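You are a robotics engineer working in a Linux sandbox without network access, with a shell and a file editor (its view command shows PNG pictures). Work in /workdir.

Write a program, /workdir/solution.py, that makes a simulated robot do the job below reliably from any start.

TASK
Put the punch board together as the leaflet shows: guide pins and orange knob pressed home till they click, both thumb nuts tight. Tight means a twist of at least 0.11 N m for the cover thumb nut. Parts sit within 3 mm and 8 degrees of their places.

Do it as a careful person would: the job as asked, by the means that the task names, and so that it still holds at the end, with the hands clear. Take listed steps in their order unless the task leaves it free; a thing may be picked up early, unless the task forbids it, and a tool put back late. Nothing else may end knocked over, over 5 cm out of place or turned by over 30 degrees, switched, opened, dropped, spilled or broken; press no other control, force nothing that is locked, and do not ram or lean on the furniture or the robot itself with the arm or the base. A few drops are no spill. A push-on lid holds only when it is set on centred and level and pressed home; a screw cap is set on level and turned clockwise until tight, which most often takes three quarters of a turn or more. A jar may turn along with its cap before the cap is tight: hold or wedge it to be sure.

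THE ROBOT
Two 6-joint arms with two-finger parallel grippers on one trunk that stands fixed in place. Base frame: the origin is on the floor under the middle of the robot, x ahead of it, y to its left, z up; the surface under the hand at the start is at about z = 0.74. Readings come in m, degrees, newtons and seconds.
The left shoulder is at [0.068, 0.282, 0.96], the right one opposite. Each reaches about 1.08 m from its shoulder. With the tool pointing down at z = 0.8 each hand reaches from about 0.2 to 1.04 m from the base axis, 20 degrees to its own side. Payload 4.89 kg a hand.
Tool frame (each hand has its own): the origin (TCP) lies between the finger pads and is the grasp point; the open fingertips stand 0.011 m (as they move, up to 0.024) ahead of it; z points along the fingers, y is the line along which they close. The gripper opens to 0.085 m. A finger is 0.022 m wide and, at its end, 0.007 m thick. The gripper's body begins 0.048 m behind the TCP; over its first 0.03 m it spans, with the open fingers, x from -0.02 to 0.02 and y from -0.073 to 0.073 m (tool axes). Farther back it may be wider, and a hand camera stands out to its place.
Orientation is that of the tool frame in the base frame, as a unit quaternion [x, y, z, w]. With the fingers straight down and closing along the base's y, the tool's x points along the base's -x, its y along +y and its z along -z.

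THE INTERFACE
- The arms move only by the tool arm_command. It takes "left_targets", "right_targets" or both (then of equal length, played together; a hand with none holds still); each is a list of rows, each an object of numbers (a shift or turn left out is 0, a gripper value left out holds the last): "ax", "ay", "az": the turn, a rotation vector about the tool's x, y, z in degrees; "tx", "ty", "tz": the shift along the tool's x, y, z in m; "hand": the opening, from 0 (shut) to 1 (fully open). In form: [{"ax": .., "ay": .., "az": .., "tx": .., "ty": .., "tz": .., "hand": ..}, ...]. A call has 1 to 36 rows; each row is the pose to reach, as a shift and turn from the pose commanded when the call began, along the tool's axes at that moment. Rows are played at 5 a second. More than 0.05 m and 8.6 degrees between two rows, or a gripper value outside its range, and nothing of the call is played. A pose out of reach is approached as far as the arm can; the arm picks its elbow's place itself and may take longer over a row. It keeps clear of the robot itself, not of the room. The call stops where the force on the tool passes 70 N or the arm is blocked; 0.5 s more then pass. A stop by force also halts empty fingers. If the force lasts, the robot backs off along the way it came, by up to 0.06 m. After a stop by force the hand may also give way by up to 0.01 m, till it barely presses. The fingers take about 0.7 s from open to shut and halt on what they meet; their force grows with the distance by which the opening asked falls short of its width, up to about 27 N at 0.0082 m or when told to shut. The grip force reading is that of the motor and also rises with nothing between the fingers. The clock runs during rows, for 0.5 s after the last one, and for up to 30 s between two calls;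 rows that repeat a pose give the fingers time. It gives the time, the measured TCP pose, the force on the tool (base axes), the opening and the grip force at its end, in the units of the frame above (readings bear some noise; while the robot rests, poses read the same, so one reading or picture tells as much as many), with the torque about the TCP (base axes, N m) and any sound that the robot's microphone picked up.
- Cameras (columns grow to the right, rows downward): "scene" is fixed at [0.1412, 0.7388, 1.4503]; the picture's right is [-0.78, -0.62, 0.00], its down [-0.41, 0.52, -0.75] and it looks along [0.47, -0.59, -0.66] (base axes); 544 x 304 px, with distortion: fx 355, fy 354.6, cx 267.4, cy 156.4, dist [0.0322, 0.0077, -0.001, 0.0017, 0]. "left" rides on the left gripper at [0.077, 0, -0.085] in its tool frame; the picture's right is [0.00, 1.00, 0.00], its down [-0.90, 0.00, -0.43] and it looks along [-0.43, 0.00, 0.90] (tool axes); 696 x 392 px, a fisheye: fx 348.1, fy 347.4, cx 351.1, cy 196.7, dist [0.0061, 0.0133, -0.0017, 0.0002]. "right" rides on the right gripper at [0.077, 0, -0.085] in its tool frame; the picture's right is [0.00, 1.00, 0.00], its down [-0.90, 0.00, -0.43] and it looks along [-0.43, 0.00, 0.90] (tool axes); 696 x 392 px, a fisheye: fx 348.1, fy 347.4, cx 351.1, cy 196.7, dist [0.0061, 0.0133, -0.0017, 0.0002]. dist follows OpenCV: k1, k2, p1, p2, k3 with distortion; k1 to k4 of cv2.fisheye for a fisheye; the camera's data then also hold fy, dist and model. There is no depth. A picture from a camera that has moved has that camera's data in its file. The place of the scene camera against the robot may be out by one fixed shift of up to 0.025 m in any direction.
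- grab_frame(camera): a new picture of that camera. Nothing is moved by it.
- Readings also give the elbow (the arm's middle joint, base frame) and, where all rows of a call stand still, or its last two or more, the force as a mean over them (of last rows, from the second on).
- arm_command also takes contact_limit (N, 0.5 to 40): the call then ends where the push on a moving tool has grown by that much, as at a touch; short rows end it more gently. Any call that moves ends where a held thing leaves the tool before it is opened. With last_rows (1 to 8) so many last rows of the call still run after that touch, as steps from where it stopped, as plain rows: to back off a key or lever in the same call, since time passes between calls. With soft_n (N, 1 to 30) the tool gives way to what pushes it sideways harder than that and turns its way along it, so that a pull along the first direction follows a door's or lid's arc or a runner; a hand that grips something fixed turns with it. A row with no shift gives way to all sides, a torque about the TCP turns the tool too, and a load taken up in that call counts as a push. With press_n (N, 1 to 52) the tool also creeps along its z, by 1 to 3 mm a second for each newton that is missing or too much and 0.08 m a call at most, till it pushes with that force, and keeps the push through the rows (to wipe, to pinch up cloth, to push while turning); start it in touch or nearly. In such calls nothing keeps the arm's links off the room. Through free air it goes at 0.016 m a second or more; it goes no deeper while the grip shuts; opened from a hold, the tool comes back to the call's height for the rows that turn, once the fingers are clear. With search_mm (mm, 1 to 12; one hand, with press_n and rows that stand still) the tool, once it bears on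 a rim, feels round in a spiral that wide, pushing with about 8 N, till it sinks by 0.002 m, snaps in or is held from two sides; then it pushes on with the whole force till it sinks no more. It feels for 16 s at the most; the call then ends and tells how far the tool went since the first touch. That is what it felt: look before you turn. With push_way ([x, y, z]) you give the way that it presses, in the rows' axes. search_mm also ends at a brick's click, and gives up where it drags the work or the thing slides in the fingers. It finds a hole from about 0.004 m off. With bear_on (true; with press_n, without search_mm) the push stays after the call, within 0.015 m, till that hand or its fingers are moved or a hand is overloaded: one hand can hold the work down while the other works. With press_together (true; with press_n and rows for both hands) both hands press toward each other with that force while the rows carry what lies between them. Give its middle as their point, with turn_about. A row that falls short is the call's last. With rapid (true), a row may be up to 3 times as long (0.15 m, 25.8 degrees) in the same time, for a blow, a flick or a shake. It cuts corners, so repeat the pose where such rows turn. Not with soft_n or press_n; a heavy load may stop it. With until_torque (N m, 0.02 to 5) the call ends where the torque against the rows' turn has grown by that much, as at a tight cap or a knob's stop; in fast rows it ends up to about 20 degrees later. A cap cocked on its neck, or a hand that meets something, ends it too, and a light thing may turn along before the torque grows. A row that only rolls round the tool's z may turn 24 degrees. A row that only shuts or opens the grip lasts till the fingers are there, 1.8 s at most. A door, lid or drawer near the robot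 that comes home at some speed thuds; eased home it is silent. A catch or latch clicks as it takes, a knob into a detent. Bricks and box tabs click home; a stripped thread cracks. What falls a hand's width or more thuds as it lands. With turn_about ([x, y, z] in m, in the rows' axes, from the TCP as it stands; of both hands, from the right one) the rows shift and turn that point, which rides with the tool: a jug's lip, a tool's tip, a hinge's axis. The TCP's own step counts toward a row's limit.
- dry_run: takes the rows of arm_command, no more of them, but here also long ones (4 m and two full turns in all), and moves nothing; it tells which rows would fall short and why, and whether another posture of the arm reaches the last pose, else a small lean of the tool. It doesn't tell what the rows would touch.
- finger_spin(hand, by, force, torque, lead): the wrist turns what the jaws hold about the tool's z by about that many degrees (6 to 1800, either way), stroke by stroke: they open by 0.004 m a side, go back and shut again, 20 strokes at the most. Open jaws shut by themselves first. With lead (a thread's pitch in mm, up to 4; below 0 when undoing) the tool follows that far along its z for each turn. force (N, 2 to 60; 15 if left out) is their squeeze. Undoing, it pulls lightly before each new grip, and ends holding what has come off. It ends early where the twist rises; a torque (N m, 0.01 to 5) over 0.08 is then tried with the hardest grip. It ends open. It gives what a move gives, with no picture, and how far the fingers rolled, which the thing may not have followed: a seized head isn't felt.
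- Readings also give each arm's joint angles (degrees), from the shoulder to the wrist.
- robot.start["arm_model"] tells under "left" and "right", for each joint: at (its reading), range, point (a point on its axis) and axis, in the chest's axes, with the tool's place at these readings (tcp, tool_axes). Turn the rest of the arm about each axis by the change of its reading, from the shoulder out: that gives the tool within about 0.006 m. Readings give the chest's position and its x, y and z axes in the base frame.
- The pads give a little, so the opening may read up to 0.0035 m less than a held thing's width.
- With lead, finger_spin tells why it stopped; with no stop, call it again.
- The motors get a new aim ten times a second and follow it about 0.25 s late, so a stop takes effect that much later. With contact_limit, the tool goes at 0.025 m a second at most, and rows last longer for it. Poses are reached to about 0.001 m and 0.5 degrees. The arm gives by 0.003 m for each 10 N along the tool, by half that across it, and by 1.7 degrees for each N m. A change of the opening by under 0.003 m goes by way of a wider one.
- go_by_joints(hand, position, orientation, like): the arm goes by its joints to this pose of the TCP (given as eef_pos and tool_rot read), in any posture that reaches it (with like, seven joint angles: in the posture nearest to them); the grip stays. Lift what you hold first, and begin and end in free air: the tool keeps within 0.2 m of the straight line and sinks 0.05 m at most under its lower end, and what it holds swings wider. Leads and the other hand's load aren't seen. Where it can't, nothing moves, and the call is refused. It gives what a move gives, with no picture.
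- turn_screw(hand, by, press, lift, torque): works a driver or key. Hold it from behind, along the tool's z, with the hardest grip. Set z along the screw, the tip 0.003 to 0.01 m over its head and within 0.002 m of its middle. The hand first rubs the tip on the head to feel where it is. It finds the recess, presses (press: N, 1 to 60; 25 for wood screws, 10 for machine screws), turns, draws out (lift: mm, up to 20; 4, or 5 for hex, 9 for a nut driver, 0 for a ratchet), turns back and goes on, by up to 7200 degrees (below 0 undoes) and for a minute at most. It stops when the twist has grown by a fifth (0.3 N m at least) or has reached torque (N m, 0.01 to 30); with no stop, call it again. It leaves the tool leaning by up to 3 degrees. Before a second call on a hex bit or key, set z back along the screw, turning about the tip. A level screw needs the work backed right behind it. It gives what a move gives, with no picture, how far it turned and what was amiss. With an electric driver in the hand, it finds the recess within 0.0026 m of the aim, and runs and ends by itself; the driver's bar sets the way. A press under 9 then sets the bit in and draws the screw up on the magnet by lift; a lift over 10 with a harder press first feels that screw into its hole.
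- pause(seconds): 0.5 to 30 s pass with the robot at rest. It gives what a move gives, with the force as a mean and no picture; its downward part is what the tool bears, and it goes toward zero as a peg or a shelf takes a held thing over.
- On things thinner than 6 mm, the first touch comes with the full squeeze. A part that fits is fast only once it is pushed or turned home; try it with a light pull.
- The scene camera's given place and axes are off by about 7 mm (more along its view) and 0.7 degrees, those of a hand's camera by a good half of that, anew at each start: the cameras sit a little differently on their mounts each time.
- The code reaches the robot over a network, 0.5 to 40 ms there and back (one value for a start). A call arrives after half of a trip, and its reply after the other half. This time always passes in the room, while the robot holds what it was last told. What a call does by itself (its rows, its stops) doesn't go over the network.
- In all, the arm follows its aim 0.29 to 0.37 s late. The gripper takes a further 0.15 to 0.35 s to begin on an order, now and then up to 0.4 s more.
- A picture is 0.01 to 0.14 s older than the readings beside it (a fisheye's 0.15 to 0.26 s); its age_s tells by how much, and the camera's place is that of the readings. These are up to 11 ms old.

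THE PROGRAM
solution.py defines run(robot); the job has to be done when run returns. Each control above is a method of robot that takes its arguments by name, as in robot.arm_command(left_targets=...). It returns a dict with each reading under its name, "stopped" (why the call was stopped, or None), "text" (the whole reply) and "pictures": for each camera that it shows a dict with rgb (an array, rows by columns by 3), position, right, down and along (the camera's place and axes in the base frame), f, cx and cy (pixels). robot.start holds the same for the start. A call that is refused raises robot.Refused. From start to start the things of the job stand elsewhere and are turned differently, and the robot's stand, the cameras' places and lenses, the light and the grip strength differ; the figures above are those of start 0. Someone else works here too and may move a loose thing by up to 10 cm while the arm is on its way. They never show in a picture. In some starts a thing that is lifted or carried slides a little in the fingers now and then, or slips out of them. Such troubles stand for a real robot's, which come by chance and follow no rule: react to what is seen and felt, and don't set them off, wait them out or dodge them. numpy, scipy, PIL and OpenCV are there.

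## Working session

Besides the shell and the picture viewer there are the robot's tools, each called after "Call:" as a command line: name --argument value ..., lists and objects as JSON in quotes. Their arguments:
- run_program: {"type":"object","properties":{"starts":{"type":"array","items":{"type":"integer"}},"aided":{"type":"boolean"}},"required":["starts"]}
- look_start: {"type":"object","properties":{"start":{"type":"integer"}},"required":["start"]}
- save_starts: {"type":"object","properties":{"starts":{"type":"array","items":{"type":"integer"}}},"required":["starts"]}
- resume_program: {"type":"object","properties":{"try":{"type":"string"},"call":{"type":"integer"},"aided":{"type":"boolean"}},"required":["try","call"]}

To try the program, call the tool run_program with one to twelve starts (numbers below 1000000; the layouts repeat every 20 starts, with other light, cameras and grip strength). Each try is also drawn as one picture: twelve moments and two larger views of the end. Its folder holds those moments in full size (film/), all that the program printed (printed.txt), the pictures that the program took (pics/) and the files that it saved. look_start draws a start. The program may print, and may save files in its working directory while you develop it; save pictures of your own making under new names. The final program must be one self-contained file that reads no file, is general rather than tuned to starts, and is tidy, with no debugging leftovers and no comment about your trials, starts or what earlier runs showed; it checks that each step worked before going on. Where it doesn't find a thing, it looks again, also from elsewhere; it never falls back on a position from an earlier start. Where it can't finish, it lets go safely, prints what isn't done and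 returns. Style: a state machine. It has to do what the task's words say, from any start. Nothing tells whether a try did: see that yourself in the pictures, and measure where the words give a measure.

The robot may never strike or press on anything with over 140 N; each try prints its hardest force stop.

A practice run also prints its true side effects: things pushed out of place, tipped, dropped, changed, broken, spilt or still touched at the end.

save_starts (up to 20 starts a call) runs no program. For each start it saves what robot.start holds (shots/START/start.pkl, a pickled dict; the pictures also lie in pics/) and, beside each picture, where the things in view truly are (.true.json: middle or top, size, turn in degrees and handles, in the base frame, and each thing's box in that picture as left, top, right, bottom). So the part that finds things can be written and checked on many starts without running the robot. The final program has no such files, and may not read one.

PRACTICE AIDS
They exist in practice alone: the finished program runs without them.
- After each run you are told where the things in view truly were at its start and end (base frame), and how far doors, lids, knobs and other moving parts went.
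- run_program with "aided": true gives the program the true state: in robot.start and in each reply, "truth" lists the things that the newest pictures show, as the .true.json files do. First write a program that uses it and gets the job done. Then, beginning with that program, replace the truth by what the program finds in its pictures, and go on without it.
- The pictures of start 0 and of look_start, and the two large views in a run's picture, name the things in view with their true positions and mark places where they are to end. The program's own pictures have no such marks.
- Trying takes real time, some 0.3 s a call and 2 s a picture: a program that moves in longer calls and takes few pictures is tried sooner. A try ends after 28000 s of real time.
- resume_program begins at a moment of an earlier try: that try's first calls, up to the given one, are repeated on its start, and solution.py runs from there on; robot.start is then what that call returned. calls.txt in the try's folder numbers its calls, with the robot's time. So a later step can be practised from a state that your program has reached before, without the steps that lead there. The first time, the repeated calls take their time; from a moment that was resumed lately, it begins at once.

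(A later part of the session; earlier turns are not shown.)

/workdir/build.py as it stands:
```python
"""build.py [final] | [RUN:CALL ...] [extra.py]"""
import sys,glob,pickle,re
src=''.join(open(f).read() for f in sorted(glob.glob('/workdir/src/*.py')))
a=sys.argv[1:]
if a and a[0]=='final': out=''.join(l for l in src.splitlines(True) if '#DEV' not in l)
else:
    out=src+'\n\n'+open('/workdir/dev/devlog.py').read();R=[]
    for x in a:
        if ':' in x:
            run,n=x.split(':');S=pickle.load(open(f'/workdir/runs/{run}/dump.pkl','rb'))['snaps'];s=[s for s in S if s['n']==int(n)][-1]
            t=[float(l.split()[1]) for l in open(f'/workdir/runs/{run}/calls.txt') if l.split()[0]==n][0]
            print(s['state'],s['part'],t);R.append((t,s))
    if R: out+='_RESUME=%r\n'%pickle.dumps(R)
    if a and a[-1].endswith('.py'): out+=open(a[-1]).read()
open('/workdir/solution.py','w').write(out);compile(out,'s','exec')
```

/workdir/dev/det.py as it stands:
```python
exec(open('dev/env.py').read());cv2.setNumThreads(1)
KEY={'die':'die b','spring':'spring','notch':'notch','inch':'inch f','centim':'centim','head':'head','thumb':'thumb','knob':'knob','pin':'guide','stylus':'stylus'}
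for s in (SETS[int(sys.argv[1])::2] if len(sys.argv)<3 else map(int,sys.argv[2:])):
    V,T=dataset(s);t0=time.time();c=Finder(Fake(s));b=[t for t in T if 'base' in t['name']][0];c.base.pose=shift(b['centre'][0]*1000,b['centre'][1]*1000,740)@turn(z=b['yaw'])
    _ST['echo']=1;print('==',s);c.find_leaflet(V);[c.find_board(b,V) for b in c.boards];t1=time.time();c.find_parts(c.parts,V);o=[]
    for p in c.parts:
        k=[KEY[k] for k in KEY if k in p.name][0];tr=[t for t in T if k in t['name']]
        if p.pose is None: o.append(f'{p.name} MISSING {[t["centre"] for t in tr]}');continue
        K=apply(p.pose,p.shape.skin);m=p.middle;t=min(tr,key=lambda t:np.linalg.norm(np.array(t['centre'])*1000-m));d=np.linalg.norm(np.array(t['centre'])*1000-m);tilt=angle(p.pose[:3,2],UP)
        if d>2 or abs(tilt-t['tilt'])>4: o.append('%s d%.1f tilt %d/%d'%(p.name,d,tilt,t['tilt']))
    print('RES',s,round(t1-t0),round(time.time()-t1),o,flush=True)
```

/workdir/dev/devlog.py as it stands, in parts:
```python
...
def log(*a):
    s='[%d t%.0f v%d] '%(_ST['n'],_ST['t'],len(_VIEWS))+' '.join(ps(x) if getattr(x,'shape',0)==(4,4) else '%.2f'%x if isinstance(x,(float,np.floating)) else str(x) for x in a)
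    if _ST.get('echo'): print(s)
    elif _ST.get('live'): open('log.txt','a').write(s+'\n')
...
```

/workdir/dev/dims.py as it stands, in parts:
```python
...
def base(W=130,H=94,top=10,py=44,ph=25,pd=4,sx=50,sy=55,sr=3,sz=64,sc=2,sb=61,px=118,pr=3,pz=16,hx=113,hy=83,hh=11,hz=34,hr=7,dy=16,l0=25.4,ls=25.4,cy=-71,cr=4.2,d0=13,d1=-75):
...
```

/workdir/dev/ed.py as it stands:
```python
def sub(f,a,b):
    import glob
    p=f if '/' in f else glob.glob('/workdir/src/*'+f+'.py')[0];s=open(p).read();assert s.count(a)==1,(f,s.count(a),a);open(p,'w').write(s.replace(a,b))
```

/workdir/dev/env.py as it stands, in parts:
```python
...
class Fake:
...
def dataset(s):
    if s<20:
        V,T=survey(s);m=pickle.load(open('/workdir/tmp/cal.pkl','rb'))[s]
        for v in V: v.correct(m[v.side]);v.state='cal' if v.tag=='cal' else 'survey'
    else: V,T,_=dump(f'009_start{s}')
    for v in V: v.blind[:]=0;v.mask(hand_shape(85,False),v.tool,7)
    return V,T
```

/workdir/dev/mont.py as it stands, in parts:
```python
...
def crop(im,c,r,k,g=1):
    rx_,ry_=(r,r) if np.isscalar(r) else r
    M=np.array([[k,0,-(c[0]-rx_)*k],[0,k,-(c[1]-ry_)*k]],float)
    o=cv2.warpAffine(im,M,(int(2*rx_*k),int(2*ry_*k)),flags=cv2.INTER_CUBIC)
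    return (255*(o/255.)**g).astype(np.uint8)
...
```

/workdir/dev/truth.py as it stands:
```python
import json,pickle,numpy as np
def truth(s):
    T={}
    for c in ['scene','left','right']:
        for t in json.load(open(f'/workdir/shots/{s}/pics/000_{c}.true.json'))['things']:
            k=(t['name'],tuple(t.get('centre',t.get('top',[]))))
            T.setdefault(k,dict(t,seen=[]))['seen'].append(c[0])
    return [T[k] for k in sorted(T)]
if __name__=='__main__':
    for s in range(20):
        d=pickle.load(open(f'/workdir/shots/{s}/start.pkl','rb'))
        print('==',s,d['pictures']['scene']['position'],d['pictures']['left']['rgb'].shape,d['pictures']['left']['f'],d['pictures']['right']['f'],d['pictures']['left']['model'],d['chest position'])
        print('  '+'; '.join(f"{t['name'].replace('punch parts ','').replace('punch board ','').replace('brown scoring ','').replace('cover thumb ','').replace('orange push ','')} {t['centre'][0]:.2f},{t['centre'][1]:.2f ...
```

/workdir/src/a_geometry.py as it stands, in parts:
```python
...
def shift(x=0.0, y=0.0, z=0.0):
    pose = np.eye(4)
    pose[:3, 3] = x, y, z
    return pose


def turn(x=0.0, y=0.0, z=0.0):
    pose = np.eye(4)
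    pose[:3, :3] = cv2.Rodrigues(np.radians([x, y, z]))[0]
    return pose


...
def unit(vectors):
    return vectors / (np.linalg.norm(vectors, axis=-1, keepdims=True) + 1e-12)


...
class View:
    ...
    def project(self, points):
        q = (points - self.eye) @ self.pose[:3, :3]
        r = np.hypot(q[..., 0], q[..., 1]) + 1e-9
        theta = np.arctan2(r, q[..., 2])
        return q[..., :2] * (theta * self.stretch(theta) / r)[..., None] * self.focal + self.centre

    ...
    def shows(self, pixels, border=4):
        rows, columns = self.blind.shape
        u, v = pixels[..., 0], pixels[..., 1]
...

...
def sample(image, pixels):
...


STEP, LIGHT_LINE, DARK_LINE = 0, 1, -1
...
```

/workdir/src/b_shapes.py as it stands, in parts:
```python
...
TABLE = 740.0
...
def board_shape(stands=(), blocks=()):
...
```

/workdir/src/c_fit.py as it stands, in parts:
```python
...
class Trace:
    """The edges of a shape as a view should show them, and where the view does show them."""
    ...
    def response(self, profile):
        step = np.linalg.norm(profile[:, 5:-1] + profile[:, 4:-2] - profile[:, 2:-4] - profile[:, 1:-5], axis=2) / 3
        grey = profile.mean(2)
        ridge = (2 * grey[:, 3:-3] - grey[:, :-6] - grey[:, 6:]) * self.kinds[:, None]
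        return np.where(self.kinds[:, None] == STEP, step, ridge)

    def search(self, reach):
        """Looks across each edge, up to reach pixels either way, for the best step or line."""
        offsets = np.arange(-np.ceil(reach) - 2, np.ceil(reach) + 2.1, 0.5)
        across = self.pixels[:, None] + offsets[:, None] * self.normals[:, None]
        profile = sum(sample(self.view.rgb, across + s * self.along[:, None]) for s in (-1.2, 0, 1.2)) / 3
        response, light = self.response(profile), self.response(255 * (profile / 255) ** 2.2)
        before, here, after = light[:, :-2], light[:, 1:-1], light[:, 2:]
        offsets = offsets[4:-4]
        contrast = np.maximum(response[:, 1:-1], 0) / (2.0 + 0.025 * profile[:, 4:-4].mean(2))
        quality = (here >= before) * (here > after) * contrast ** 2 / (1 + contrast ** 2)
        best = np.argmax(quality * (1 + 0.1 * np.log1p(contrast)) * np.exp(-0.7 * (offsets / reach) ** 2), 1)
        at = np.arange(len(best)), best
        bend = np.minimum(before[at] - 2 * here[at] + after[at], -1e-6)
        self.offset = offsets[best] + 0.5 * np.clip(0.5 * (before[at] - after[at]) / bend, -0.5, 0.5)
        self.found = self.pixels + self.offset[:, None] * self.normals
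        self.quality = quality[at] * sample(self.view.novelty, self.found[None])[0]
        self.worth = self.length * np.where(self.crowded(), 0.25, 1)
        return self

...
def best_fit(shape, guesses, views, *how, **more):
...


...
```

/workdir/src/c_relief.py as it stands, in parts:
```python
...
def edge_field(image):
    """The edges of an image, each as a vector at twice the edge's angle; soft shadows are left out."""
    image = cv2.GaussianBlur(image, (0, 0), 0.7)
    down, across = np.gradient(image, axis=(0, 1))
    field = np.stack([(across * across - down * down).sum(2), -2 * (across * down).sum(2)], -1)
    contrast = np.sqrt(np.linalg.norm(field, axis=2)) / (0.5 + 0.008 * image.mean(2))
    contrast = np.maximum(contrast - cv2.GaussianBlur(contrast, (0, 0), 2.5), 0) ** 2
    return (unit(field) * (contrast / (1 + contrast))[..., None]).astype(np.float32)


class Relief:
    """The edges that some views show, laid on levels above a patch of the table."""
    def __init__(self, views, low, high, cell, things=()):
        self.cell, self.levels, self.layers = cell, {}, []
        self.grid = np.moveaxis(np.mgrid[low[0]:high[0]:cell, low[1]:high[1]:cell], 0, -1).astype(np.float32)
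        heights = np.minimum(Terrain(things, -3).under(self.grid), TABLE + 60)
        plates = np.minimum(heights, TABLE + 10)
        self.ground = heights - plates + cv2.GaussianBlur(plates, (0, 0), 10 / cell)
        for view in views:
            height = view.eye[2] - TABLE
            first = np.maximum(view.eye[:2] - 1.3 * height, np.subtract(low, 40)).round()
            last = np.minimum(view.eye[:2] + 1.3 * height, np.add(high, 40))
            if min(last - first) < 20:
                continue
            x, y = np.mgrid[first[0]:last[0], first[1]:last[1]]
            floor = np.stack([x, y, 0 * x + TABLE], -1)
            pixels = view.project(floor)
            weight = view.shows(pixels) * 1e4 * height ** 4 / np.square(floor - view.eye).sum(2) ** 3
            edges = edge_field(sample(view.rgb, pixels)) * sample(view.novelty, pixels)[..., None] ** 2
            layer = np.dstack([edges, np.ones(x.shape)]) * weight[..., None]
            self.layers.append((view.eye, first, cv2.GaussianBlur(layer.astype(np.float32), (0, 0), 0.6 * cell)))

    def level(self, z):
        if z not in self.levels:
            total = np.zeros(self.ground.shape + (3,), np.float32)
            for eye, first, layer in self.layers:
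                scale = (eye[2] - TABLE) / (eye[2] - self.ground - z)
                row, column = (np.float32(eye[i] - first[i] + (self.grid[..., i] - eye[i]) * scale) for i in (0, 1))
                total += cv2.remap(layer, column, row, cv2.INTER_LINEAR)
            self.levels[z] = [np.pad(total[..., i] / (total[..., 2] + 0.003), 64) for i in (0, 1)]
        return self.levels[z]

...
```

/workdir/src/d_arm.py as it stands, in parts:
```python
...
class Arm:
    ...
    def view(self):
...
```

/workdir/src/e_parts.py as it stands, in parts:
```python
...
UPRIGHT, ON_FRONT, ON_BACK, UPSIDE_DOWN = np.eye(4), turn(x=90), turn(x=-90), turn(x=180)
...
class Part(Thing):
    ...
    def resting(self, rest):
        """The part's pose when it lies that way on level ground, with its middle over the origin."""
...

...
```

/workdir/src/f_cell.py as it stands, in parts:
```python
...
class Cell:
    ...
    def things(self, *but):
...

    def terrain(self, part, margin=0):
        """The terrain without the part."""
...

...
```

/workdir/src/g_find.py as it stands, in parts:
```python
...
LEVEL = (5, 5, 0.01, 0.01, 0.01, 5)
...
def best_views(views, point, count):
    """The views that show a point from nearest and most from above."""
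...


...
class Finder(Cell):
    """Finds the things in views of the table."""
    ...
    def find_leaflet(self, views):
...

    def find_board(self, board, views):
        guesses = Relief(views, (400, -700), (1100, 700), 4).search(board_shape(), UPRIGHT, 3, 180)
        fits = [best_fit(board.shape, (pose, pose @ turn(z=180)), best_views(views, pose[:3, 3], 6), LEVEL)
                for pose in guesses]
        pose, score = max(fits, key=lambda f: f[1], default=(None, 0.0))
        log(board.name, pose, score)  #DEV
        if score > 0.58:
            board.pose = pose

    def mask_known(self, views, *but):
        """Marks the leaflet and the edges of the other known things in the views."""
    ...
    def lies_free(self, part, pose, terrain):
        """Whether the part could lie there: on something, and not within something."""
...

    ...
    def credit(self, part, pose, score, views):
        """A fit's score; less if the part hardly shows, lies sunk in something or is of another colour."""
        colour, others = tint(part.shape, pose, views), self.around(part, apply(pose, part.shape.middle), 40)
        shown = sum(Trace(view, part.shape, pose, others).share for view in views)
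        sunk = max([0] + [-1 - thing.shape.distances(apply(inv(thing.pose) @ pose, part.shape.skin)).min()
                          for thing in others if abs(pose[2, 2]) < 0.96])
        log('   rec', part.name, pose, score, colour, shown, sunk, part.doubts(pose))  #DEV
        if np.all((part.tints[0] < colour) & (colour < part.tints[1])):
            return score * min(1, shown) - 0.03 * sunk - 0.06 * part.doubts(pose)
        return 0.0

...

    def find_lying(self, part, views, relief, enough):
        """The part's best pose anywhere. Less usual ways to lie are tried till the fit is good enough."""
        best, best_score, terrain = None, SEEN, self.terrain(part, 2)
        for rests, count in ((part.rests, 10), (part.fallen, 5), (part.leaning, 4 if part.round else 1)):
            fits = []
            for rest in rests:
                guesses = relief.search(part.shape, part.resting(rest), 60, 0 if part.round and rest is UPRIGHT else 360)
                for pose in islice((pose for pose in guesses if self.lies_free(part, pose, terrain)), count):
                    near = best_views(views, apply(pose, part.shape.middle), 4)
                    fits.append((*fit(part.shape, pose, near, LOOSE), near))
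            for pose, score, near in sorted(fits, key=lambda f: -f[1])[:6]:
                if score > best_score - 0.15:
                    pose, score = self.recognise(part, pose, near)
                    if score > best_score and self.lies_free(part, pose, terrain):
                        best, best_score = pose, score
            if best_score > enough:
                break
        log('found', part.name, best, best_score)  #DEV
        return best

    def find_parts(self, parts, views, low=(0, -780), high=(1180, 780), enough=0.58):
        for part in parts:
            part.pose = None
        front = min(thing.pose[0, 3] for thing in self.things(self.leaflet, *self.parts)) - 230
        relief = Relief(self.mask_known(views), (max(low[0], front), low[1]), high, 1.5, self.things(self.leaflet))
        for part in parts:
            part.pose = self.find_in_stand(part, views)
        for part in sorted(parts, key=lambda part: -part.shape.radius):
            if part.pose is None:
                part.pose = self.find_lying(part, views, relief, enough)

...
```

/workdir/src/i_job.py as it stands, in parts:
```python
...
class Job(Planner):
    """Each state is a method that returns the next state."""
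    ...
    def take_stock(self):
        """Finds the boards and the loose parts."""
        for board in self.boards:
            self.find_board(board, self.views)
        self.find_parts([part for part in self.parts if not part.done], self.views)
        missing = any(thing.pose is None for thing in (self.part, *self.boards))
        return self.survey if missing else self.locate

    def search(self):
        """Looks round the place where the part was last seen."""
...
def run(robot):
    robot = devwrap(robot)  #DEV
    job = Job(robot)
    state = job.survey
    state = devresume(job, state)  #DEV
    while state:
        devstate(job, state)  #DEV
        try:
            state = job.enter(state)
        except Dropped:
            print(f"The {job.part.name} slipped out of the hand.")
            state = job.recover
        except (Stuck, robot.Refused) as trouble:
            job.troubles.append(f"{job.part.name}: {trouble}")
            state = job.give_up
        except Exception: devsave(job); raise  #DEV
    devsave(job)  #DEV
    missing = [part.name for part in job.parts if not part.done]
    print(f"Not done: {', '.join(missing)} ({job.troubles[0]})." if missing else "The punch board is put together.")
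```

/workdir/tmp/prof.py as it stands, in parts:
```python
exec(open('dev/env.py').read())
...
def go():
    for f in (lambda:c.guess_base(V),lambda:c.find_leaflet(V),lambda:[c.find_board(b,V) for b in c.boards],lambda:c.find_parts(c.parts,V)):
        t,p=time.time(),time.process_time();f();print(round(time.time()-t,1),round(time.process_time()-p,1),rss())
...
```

```bash
cd /workdir && cat > tmp/e.py <<'E'
exec(open('dev/ed.py').read())
sub('relief','''    image = cv2.GaussianBlur(image, (0, 0), 0.7)
    down, across = np.gradient(image, axis=(0, 1))
    field = np.stack([(across * across - down * down).sum(2), -2 * (across * down).sum(2)], -1)
    contrast = np.sqrt(np.linalg.norm(field, axis=2)) / (0.5 + 0.008 * image.mean(2))
    contrast = np.maximum(contrast - cv2.GaussianBlur(contrast, (0, 0), 2.5), 0) ** 2
    return (unit(field) * (contrast / (1 + contrast))[..., None]).astype(np.float32)
''','''    colours = np.array(cv2.split(cv2.GaussianBlur(image, (0, 0), 0.7)))
    down, across = np.gradient(colours, axis=(1, 2))
    field = np.array([(across * across - down * down).sum(0), -2 * (across * down).sum(0)])
    size = cv2.magnitude(*field) + 1e-9
    contrast = np.sqrt(size) / (0.5 + 0.008 * colours.mean(0))
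    contrast = np.maximum(contrast - cv2.GaussianBlur(contrast, (0, 0), 2.5), 0) ** 2
    return field * (contrast / (1 + contrast) / size)
''')
sub('relief','''            x, y = np.mgrid[first[0]:last[0], first[1]:last[1]]
            floor = np.stack([x, y, 0 * x + TABLE], -1)
            pixels = view.project(floor)
            weight = view.shows(pixels) * 1e4 * height ** 4 / np.square(floor - view.eye).sum(2) ** 3
            edges = edge_field(sample(view.rgb, pixels)) * sample(view.novelty, pixels)[..., None] ** 2
            layer = np.dstack([edges, np.ones(x.shape)]) * weight[..., None]
            self.layers.append((view.eye, first, cv2.GaussianBlur(layer.astype(np.float32), (0, 0), 0.6 * cell)))
''','''            self.layers.append((view.eye, first + (cell - 1) / 2, self.layer(view, first, last)))

    def layer(self, view, first, last):
        """The edges that a view shows, as if they lay on the table, weighted by how well it shows them."""
        x, y = np.mgrid[first[0] + 1.5:last[0]:4, first[1] + 1.5:last[1]:4]
        floor = np.stack([x, y, 0 * x + TABLE], -1)
        weight = 1e8 * (view.eye[2] - TABLE) ** 4 / np.square(floor - view.eye).sum(2) ** 3
        pixels, weight = (cv2.resize(np.float32(coarse), None, fx=4, fy=4) for coarse in (view.project(floor), weight))
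        weight *= view.shows(pixels)
        edges = edge_field(sample(view.rgb, pixels)) * (weight * sample(view.novelty, pixels) ** 2)
        layer = cv2.GaussianBlur(cv2.merge([*edges, weight]), (0, 0), 0.45 * self.cell)
        return np.int16(cv2.resize(layer, None, fx=1 / self.cell, fy=1 / self.cell).round())
''')
sub('relief','''            if min(last - first) < 20:
                continue
            self.layers.append''','''            if min(last - first) > 20:
                self.layers.append''')
sub('relief','''                row, column = (np.float32(eye[i] - first[i] + (self.grid[..., i] - eye[i]) * scale) for i in (0, 1))
                total += cv2.remap(layer, column, row, cv2.INTER_LINEAR)
            self.levels[z] = [np.pad(total[..., i] / (total[..., 2] + 0.003), 64) for i in (0, 1)]
''','''                row, column = ((eye[i] - first[i] + (self.grid[..., i] - eye[i]) * scale) / self.cell for i in (0, 1))
                total += cv2.remap(layer, column, row, cv2.INTER_LINEAR)
            self.levels[z] = [np.pad(total[..., i] / (total[..., 2] + 30), 64) for i in (0, 1)]
''')
sub('relief','self.layers.append((view.eye, first + (cell - 1) / 2, self.layer(view, first, last)))','self.layers.append((np.float32(view.eye), np.float32(first + cell / 2 - 0.5), self.layer(view, first, last)))')
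sub('find','''    def find_board(self, board, views):
        guesses = Relief(views, (400, -700), (1100, 700), 4).search(board_shape(), UPRIGHT, 3, 180)
        fits = [best_fit(board.shape, (pose, pose @ turn(z=180)), best_views(views, pose[:3, 3], 6), LEVEL)
                for pose in guesses]
        pose, score = max(fits, key=lambda f: f[1], default=(None, 0.0))
        log(board.name, pose, score)  #DEV
        if score > 0.58:
            board.pose = pose
''','''    def find_boards(self, views):
        guesses = Relief(views, (400, -700), (1100, 700), 4).search(board_shape(), UPRIGHT, 3, 180)
        for board in self.boards:
            fits = [best_fit(board.shape, (pose, pose @ turn(z=180)), best_views(views, pose[:3, 3], 6), LEVEL)
                    for pose in guesses]
            log(board.name, *[x for f in fits for x in f])  #DEV
            board.pose = max([(board.pose, 0.55), *fits], key=lambda f: f[1])[0]
''')
sub('job','''        for board in self.boards:
            self.find_board(board, self.views)
''','''        self.find_boards(self.views)
''')
sub('fit','''        step = np.linalg.norm(profile[:, 5:-1] + profile[:, 4:-2] - profile[:, 2:-4] - profile[:, 1:-5], axis=2) / 3
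        grey = profile.mean(2)
''','''        step = np.linalg.norm(profile[..., 5:-1] + profile[..., 4:-2] - profile[..., 2:-4] - profile[..., 1:-5], axis=0)
        grey = profile.mean(0)
''')
sub('fit','== STEP, step, ridge)','== STEP, step / 3, ridge)')
sub('fit','''for s in (-1.2, 0, 1.2)) / 3
''','''for s in (-1.2, 0, 1.2)) / 3
        profile = np.array(cv2.split(profile))
''')
sub('fit','profile[:, 4:-4].mean(2))','profile[..., 4:-4].mean(0))')
sub('dev/det.py','[c.find_board(b,V) for b in c.boards]','c.find_boards(V)')
sub('tmp/prof.py','[c.find_board(b,V) for b in c.boards]','c.find_boards(V)')
E
python3 tmp/e.py; grep -n "find_board" dev/*.py | cut -c1-80; python3 tmp/prof.py | cut -c1-150 | head -24
```

```text
dev/det.py:5:    _ST['echo']=1;print('==',s);c.find_leaflet(V);c.find_boards(V);
base 82
views 36 134
2.2 2.6 222
5.1 5.2 222
3.4 3.9 243
36.0 37.0 296
Tue Dec 22 18:51:02 2026    tmp/p.out

         5569737 function calls (5569660 primitive calls) in 46.785 seconds

   Ordered by: internal time
   List reduced from 423 to 16 due to restriction <16>

   ncalls  tottime  percall  cumtime  percall filename:lineno(function)
   112320   12.017    0.000   12.017    0.000 {scaleAdd}
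    35304    5.494    0.000    5.494    0.000 {remap}
   164677    3.140    0.000    4.257    0.000 /workdir/src/a_geometry.py:107(project)
     8495    1.973    0.000   12.771    0.002 /workdir/src/c_fit.py:36(search)
     8495    1.928    0.000    3.243    0.000 /workdir/src/c_fit.py:22(crowded)
   304278    1.893    0.000    1.893    0.000 {method 'reduce' of 'numpy.ufunc' objects}
   164677    1.117    0.000    1.117    0.000 /workdir/src/a_geometry.py:103(stretch)
    16990    1.017    0.000    1.665    0.000 /workdir/src/c_fit.py:30(response)
      630    1.014    0.002   15.013    0.024 /workdir/src/c_relief.py:74(scores)
   169062    1.005    0.000    1.053    0.000 /workdir/src/a_geometry.py:37(apply)
```

```bash
cd /workdir && python3 - <<'E'
exec(open('dev/ed.py').read())
sub('job','''    job = Job(robot)
''','''    cv2.setNumThreads(1)
    job = Job(robot)
''')
E
(python3 dev/det.py 0 > tmp/det0.txt 2>&1 & python3 dev/det.py 1 > tmp/det1.txt 2>&1; wait) ; grep -h RES tmp/det?.txt | cut -c1-200; sed -n '/== 30/,/RES 30/p' tmp/det0.txt | grep spring | cut -c1-150
```

```text
Still running in the background as job /tmp/bash_jobs.1000/df92617c94c1 (pid 11559).
```

```bash
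cat /tmp/bash_jobs.1000/df92617c94c1/stdout
```

```text
RES 0 9 37 ['right spring d1.1 tilt 6/0']
RES 2 13 47 []
RES 24 10 34 ['left spring d1.1 tilt 4/0', 'right spring d1.3 tilt 11/0']
RES 26 9 42 ['right spring d3.0 tilt 17/0']
RES 8 12 30 ['right spring d0.8 tilt 4/0']
RES 30 9 33 ['right spring d575.5 tilt 20/0']
RES 32 10 55 ['left spring d2.4 tilt 6/0', 'right spring d4.3 tilt 149/0']
RES 34 8 32 []
RES 36 8 204 ['left spring d0.9 tilt 7/0', 'right spring d520.2 tilt 15/0']
RES 38 11 34 ['right spring d0.7 tilt 7/0']
RES 1 10 35 []
RES 23 10 35 ['left spring d1.7 tilt 7/0', 'right spring d1.5 tilt 7/0']
RES 5 10 38 ['right spring d1.9 tilt 4/0']
RES 7 8 45 ['right spring d2.6 tilt 162/0']
RES 29 13 34 ['left spring d1.2 tilt 9/0', 'right spring d1.8 tilt 12/0', 'left thumb nut d0.8 tilt 4/0']
RES 31 9 34 ['left spring d0.6 tilt 5/0', 'right spring d0.4 tilt 5/0']
RES 13 10 40 ['right spring d0.6 tilt 15/0']
RES 35 10 30 []
RES 17 7 25 ['left spring d1.9 tilt 9/0', 'right spring d0.9 tilt 7/0', 'notch punch d2.5 tilt 36/36', 'left thumb nut d2.1 tilt 1/0', 'orange knob d2.0 tilt 0/0', 'stylus d2.3 tilt 0/0']
RES 39 10 44 ['left spring d2.3 tilt 7/0', 'right spring d2.7 tilt 23/0']
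[0 t0 v0]    rec left spring (917.3 292.5 740.4 | -0.4 -0.3 2.3) 0.67 [ 0.03  0.03 -0.46] 4.00 0 0
[0 t0 v0]    rec left spring (740.6 181.6 739.9 | -5.2 -0.7 2.1) 0.60 [ 0.05  0.05 -0.87] 4.00 0 0
[0 t0 v0] found left spring (917.3 292.5 740.4 | -0.4 -0.3 2.3) 0.67
[0 t0 v0]    rec right spring (740.6 181.6 739.9 | -5.2 -0.7 2.1) 0.60 [ 0.05  0.05 -0.87] 4.00 0 0
[0 t0 v0]    rec right spring (956.6 -351.9 737.0 | -1.2 19.9 -2.7) 0.69 [-0.01 -0.02 -1.44] 1.03 0.74 0
[0 t0 v0] found right spring (956.6 -351.9 737.0 | -1.2 19.9 -2.7) 0.66
RES 30 9 33 ['right spring d575.5 tilt 20/0']
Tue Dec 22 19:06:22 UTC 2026
```

```bash
cd /workdir && sed -n '/== 36/,/RES 36/p' tmp/det0.txt | grep "found\|spring" | cut -c12-150; cat > tmp/t1.py <<'E'
exec(open('dev/env.py').read())
ims=[]
V,T=dataset(30)
for c in ((956.6,-351.9,744),):
    c=np.array(c);ims+=[np.ascontiguousarray(crop(v.rgb,v.project(c),60,2.5,.6))[:298,:298] for v in best_views(V,c,4)]
V,T=dataset(36)
print([(t['name'],t['centre']) for t in T if 'spring' in t['name']])
for t in T:
  if 'spring' in t['name']:
    c=np.array(t['centre'])*1000;ims+=[np.ascontiguousarray(crop(v.rgb,v.project(c),60,2.5,.6))[:298,:298] for v in best_views(V,c,4)]
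while len(ims)%4: ims.append(0*ims[0])
cv2.imwrite('tmp/a.png',np.vstack([np.hstack(ims[k:k+4]) for k in range(0,len(ims),4)])[...,::-1])
E
python3 tmp/t1.py
```

```text
ound head cover (558.6 -443.0 741.8 | 107.4 0.1 -2.7) 0.76
ound inch fence (573.5 241.5 745.4 | 102.6 4.1 -9.6) 0.79
ound centimetre fence (819.2 401.7 744.6 | 53.8 4.2 -1.3) 0.86
ound die block (805.5 189.3 746.2 | 2.7 -0.1 -0.2) 0.77
ound notch punch (528.0 -306.1 731.4 | -1.4 0.3 -35.4) 0.80
ound orange knob (829.1 -134.5 740.3 | 8.5 -0.8 -0.1) 0.68
ound left thumb nut (929.5 -384.3 740.7 | -12.2 -2.0 2.2) 0.76
ound right thumb nut (640.0 -332.3 746.0 | 16.8 -0.4 0.0) 0.70
  rec left spring (666.4 205.4 746.5 | 0.7 4.4 -6.0) 0.68 [ 0.03  0.03 -0.72] 4.00 0 0
  rec left spring (819.5 259.1 746.5 | 4.6 -8.0 5.2) 0.55 [ 0.03  0.03 -0.6 ] 4.00 0 0
ound left spring (666.4 205.4 746.5 | 0.7 4.4 -6.0) 0.68
  rec right spring (819.5 259.1 746.5 | 4.6 -8.0 5.2) 0.55 [ 0.03  0.03 -0.6 ] 4.00 0 0
  rec right spring (545.2 -300.3 736.2 | 0.4 -3.6 -15.1) 0.71 [ 0.   -0.   -0.73] 0.93 0 0
ound right spring (545.2 -300.3 736.2 | 0.4 -3.6 -15.1) 0.65
4 ['left spring d0.9 tilt 7/0', 'right spring d520.2 tilt 15/0']
[('coil spring', [0.667, 0.207, 0.753]), ('coil spring', [0.818, 0.258, 0.753])]
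```

View /workdir/tmp/a.png

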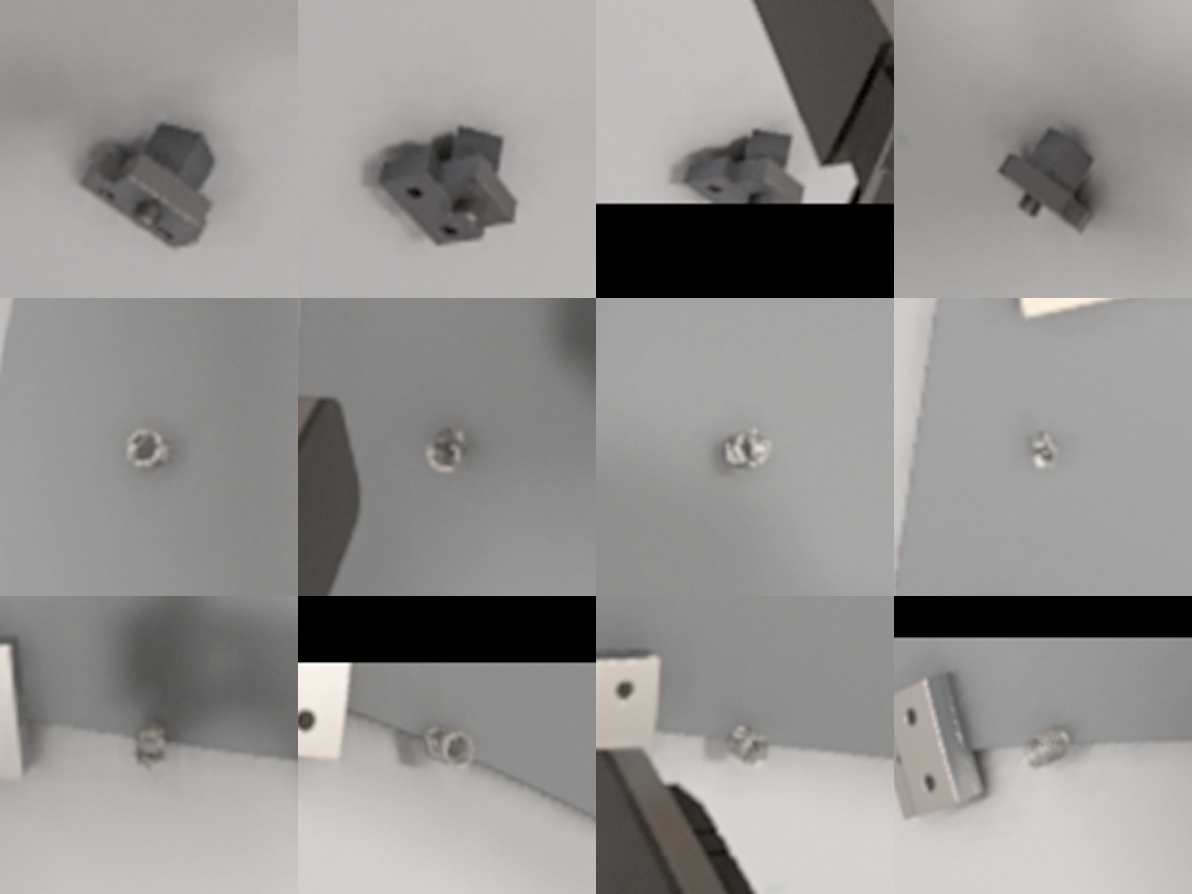

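```bash
cd /workdir; sed -n '/== 36/,/RES 36/p' tmp/det0.txt | grep -v spring | cut -c11-150 | head -70
```

```text
leaflet (929.1 -30.3 745.0 | -91.6 0.0 60.0) 0.69
board with the pins (695.0 -335.5 740.0 | 90.0 -0.0 0.0) 0.52 (699.3 269.5 740.0 | -98.8 0.0 0.0) 0.75 (641.7 -39.7 740.0 | -98.3 0.0 0.0) 0
board with the stylus (694.9 -335.4 740.0 | -90.0 0.0 0.0) 0.72 (699.2 269.4 740.0 | -98.8 0.0 0.0) 0.38 (641.0 -39.7 740.0 | 81.2 0.0 -0.0)
   stand left guide pin (637.1 324.9 745.8 | -98.8 -0.1 0.1) 0.59
   stand right guide pin (644.5 374.1 746.0 | -98.8 -0.1 -0.0) 0.56
   stand stylus (780.7 -430.6 746.0 | -90.0 -0.1 0.5) 0.70
   rec head cover (558.6 -443.0 741.8 | 107.4 0.1 -2.7) 0.76 [ 0.02 -0.09 -1.03] 3.69 0 0
found head cover (558.6 -443.0 741.8 | 107.4 0.1 -2.7) 0.76
   rec inch fence (819.2 401.7 744.6 | 53.8 4.2 -1.3) 0.86 [ 0.4   0.88 -0.4 ] 2.96 0 0
   rec inch fence (663.4 732.7 747.0 | 0.9 0.9 64.5) 0.35 [ 0.21  0.28 -0.51] 3.36 0 0
   rec inch fence (765.9 731.7 748.3 | -0.3 -0.4 67.3) 0.42 [ 0.19  0.27 -0.59] 2.76 0 0
   rec inch fence (500.5 -441.3 735.5 | 90.5 1.1 -2.2) 0.38 [-0.   -0.01 -0.1 ] 3.84 0 0
   rec inch fence (642.3 733.9 744.0 | -179.8 -0.1 -53.5) 0.35 [ 0.19  0.25 -0.45] 3.97 0 0
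   rec inch fence (536.6 713.8 726.0 | 179.8 0.2 41.4) 0.32 [-0.    0.01  0.05] 2.00 0 0
   rec inch fence (482.9 515.2 754.4 | -90.5 0.9 -94.3) 0.30 [ 0.1   0.12 -0.27] 4.00 0 0
   rec inch fence (492.8 560.2 757.7 | 89.6 -1.4 -81.7) 0.32 [ 0.11  0.13 -0.3 ] 3.99 0 0
   rec inch fence (482.9 510.9 754.3 | -90.3 0.1 -93.9) 0.29 [ 0.1   0.12 -0.26] 4.00 0 0
   rec inch fence (480.5 493.4 755.5 | -89.8 -1.5 -104.5) 0.36 [ 0.14  0.17 -0.36] 3.99 0 0
   rec inch fence (492.6 532.1 756.3 | -91.2 3.7 82.6) 0.34 [ 0.11  0.13 -0.29] 4.00 0 0
   rec inch fence (573.5 241.5 745.4 | 102.6 4.1 -9.6) 0.79 [0.06 0.12 0.16] 4.00 0 0
   rec inch fence (573.5 241.5 745.5 | 102.6 4.1 -9.5) 0.79 [0.06 0.12 0.16] 4.00 0 0
   rec inch fence (571.8 241.9 755.0 | 102.5 4.1 170.5) 0.75 [0.06 0.12 0.16] 4.00 0 0
   rec inch fence (571.8 241.9 755.0 | -77.5 -4.1 -170.5) 0.75 [0.06 0.12 0.16] 4.00 0 0
   rec inch fence (571.8 241.9 755.0 | -77.5 -4.1 -170.5) 0.75 [0.06 0.12 0.16] 4.00 0 0
   rec inch fence (571.8 241.9 755.0 | -77.5 -4.1 -170.5) 0.75 [0.06 0.12 0.16] 4.00 0 0
found inch fence (573.5 241.5 745.4 | 102.6 4.1 -9.6) 0.79
   rec centimetre fence (819.2 401.7 744.6 | 53.8 4.2 -1.3) 0.86 [ 0.4   0.88 -0.4 ] 2.96 0 0
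found centimetre fence (819.2 401.7 744.6 | 53.8 4.2 -1.3) 0.86
   rec die block (805.5 189.3 746.2 | 2.7 -0.1 -0.2) 0.77 [ 0.04  0.05 -0.25] 3.69 0 0
found die block (805.5 189.3 746.2 | 2.7 -0.1 -0.2) 0.77
   rec notch punch (528.0 -306.1 731.4 | -1.4 0.3 -35.4) 0.80 [ 0.01 -0.   -0.77] 3.99 0 0
found notch punch (528.0 -306.1 731.4 | -1.4 0.3 -35.4) 0.80
   rec orange knob (829.1 -134.5 740.3 | 8.5 -0.8 -0.1) 0.68 [ 0.41  0.92 -0.26] 3.50 0 0
found orange knob (829.1 -134.5 740.3 | 8.5 -0.8 -0.1) 0.68
   rec left thumb nut (929.5 -384.3 740.7 | -12.2 -2.0 2.2) 0.76 [ 0.24  0.69 -0.6 ] 3.98 0 0
   rec left thumb nut (640.0 -332.3 746.0 | 16.8 -0.4 0.0) 0.70 [ 0.2   0.62 -0.3 ] 4.00 0 0
found left thumb nut (929.5 -384.3 740.7 | -12.2 -2.0 2.2) 0.76
   rec right thumb nut (640.0 -332.3 746.0 | 16.8 -0.4 0.0) 0.70 [ 0.2   0.62 -0.3 ] 4.00 0 0
found right thumb nut (640.0 -332.3 746.0 | 16.8 -0.4 0.0) 0.70
```

```bash
cd /workdir && cat > tmp/t1.py <<'E'
exec(open('dev/env.py').read());cv2.setNumThreads(1)
for s in map(int,sys.argv[1:]):
    V,T=dataset(s);c=Finder(Fake(s));b=[t for t in T if 'base' in t['name']][0];c.base.pose=shift(b['centre'][0]*1000,b['centre'][1]*1000,740)@turn(z=b['yaw'])
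    c.find_leaflet(V);c.find_boards(V)
    front=min(t.pose[0,3] for t in c.things(c.leaflet))-230
    R=Relief(c.mask_known(V),(front,-780),(1180,780),1.5,c.things(c.leaflet));p=c.parts[6];ter=c.terrain(p,2)
    G=[g for g in R.search(p.shape,p.resting(UPRIGHT),60) if c.lies_free(p,g,ter)];t=np.array([t['centre'] for t in T if 'inch' in t['name']][0])*1000
    print(s,[i for i,g in enumerate(G) if np.linalg.norm(g[:2,3]-t[:2])<8],t,[tuple(g[:2,3].round().astype(int).tolist()) for g in G[:14]] if s==36 else '')
E
python3 tmp/t1.py 36 0 2 24 26 8 30 32 34 38 & python3 tmp/t1.py 1 23 5 7 29 31 13 35 17 39; wait
```

```text
1 [0] [628. 206. 745.] 
23 [0] [698. 424. 751.] 
5 [0] [521. 353. 745.] 
7 [1] [732. 349. 751.] 
29 [1] [748. 370. 750.] 
31 [1] [498. 353. 745.] 
13 [2] [642. 308. 749.] 
35 [1] [845. 616. 745.] 
17 [1] [1041.  376.  745.] 
39 [0] [659. 266. 751.] 
36 [] [573. 242. 751.] [(820, 402), (550, 724), (539, 698), (664, 724), (766, 724), (704, 724), (502, -440), (642, 724), (558, 698), (569, 698), (502, 660), (502, -426), (587, 698), (743, 724)]
0 [1] [539. 469. 745.] 
2 [2] [844. 439. 749.] 
24 [1] [789. 121. 745.] 
26 [1] [656. 515. 745.] 
8 [1] [947. 269. 749.] 
30 [1] [677. 346. 751.] 
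32 [1] [678. 399. 749.] 
34 [0] [765. 159. 751.] 
38 [2] [739. 572. 745.] 
```

```bash
cd /workdir && cat > tmp/e.py <<'E'
exec(open('dev/ed.py').read())
sub('find','''        shown = sum(Trace(view, part.shape, pose, others).share for view in views)
''','''        shown = sum(Trace(view, part.shape, pose, others).share for view in views) / max(1, 0.45 * len(views))
''')
sub('find','''    def find_lying(self, part, views, relief, enough):''','''    def find_lying(self, part, views, relief, enough, leaning):''')
sub('find','''(part.leaning, 4 if part.round else 1)):''','''(leaning, 4 if part.round else 1)):''')
sub('find','''                guesses = relief.search(part.shape, part.resting(rest), 60, 0 if part.round and rest is UPRIGHT else 360)
                for pose in islice((pose for pose in guesses if self.lies_free(part, pose, terrain)), count):
''','''                span = 0 if part.round and rest is UPRIGHT else 360
                guesses = relief.search(part.shape, part.resting(rest), 60, span)
                for pose in islice((p for p in guesses if self.lies_free(part, shift(z=4) @ p, terrain)), count):
''')
sub('find','''enough=0.58):
''','''enough=0.58):
        """Looks for the parts on a patch of the table; most thoroughly for the first of them."""
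''')
sub('find','''self.find_lying(part, views, relief, enough)''','''self.find_lying(part, views, relief, enough, part.leaning * (part is parts[0]))''')
E
python3 tmp/e.py && (python3 dev/det.py 0 30 32 | grep RES & python3 dev/det.py 0 36 39 | grep RES; wait); python3 build.py
```

```text
RES 36 14 43 ['left spring d0.9 tilt 7/0', 'right spring d0.7 tilt 9/0']
RES 39 10 36 ['left spring d2.3 tilt 7/0', 'right spring d2.1 tilt 6/0']
RES 30 13 42 []
RES 32 10 45 ['left spring d2.4 tilt 6/0', 'right spring d4.3 tilt 30/0']
```

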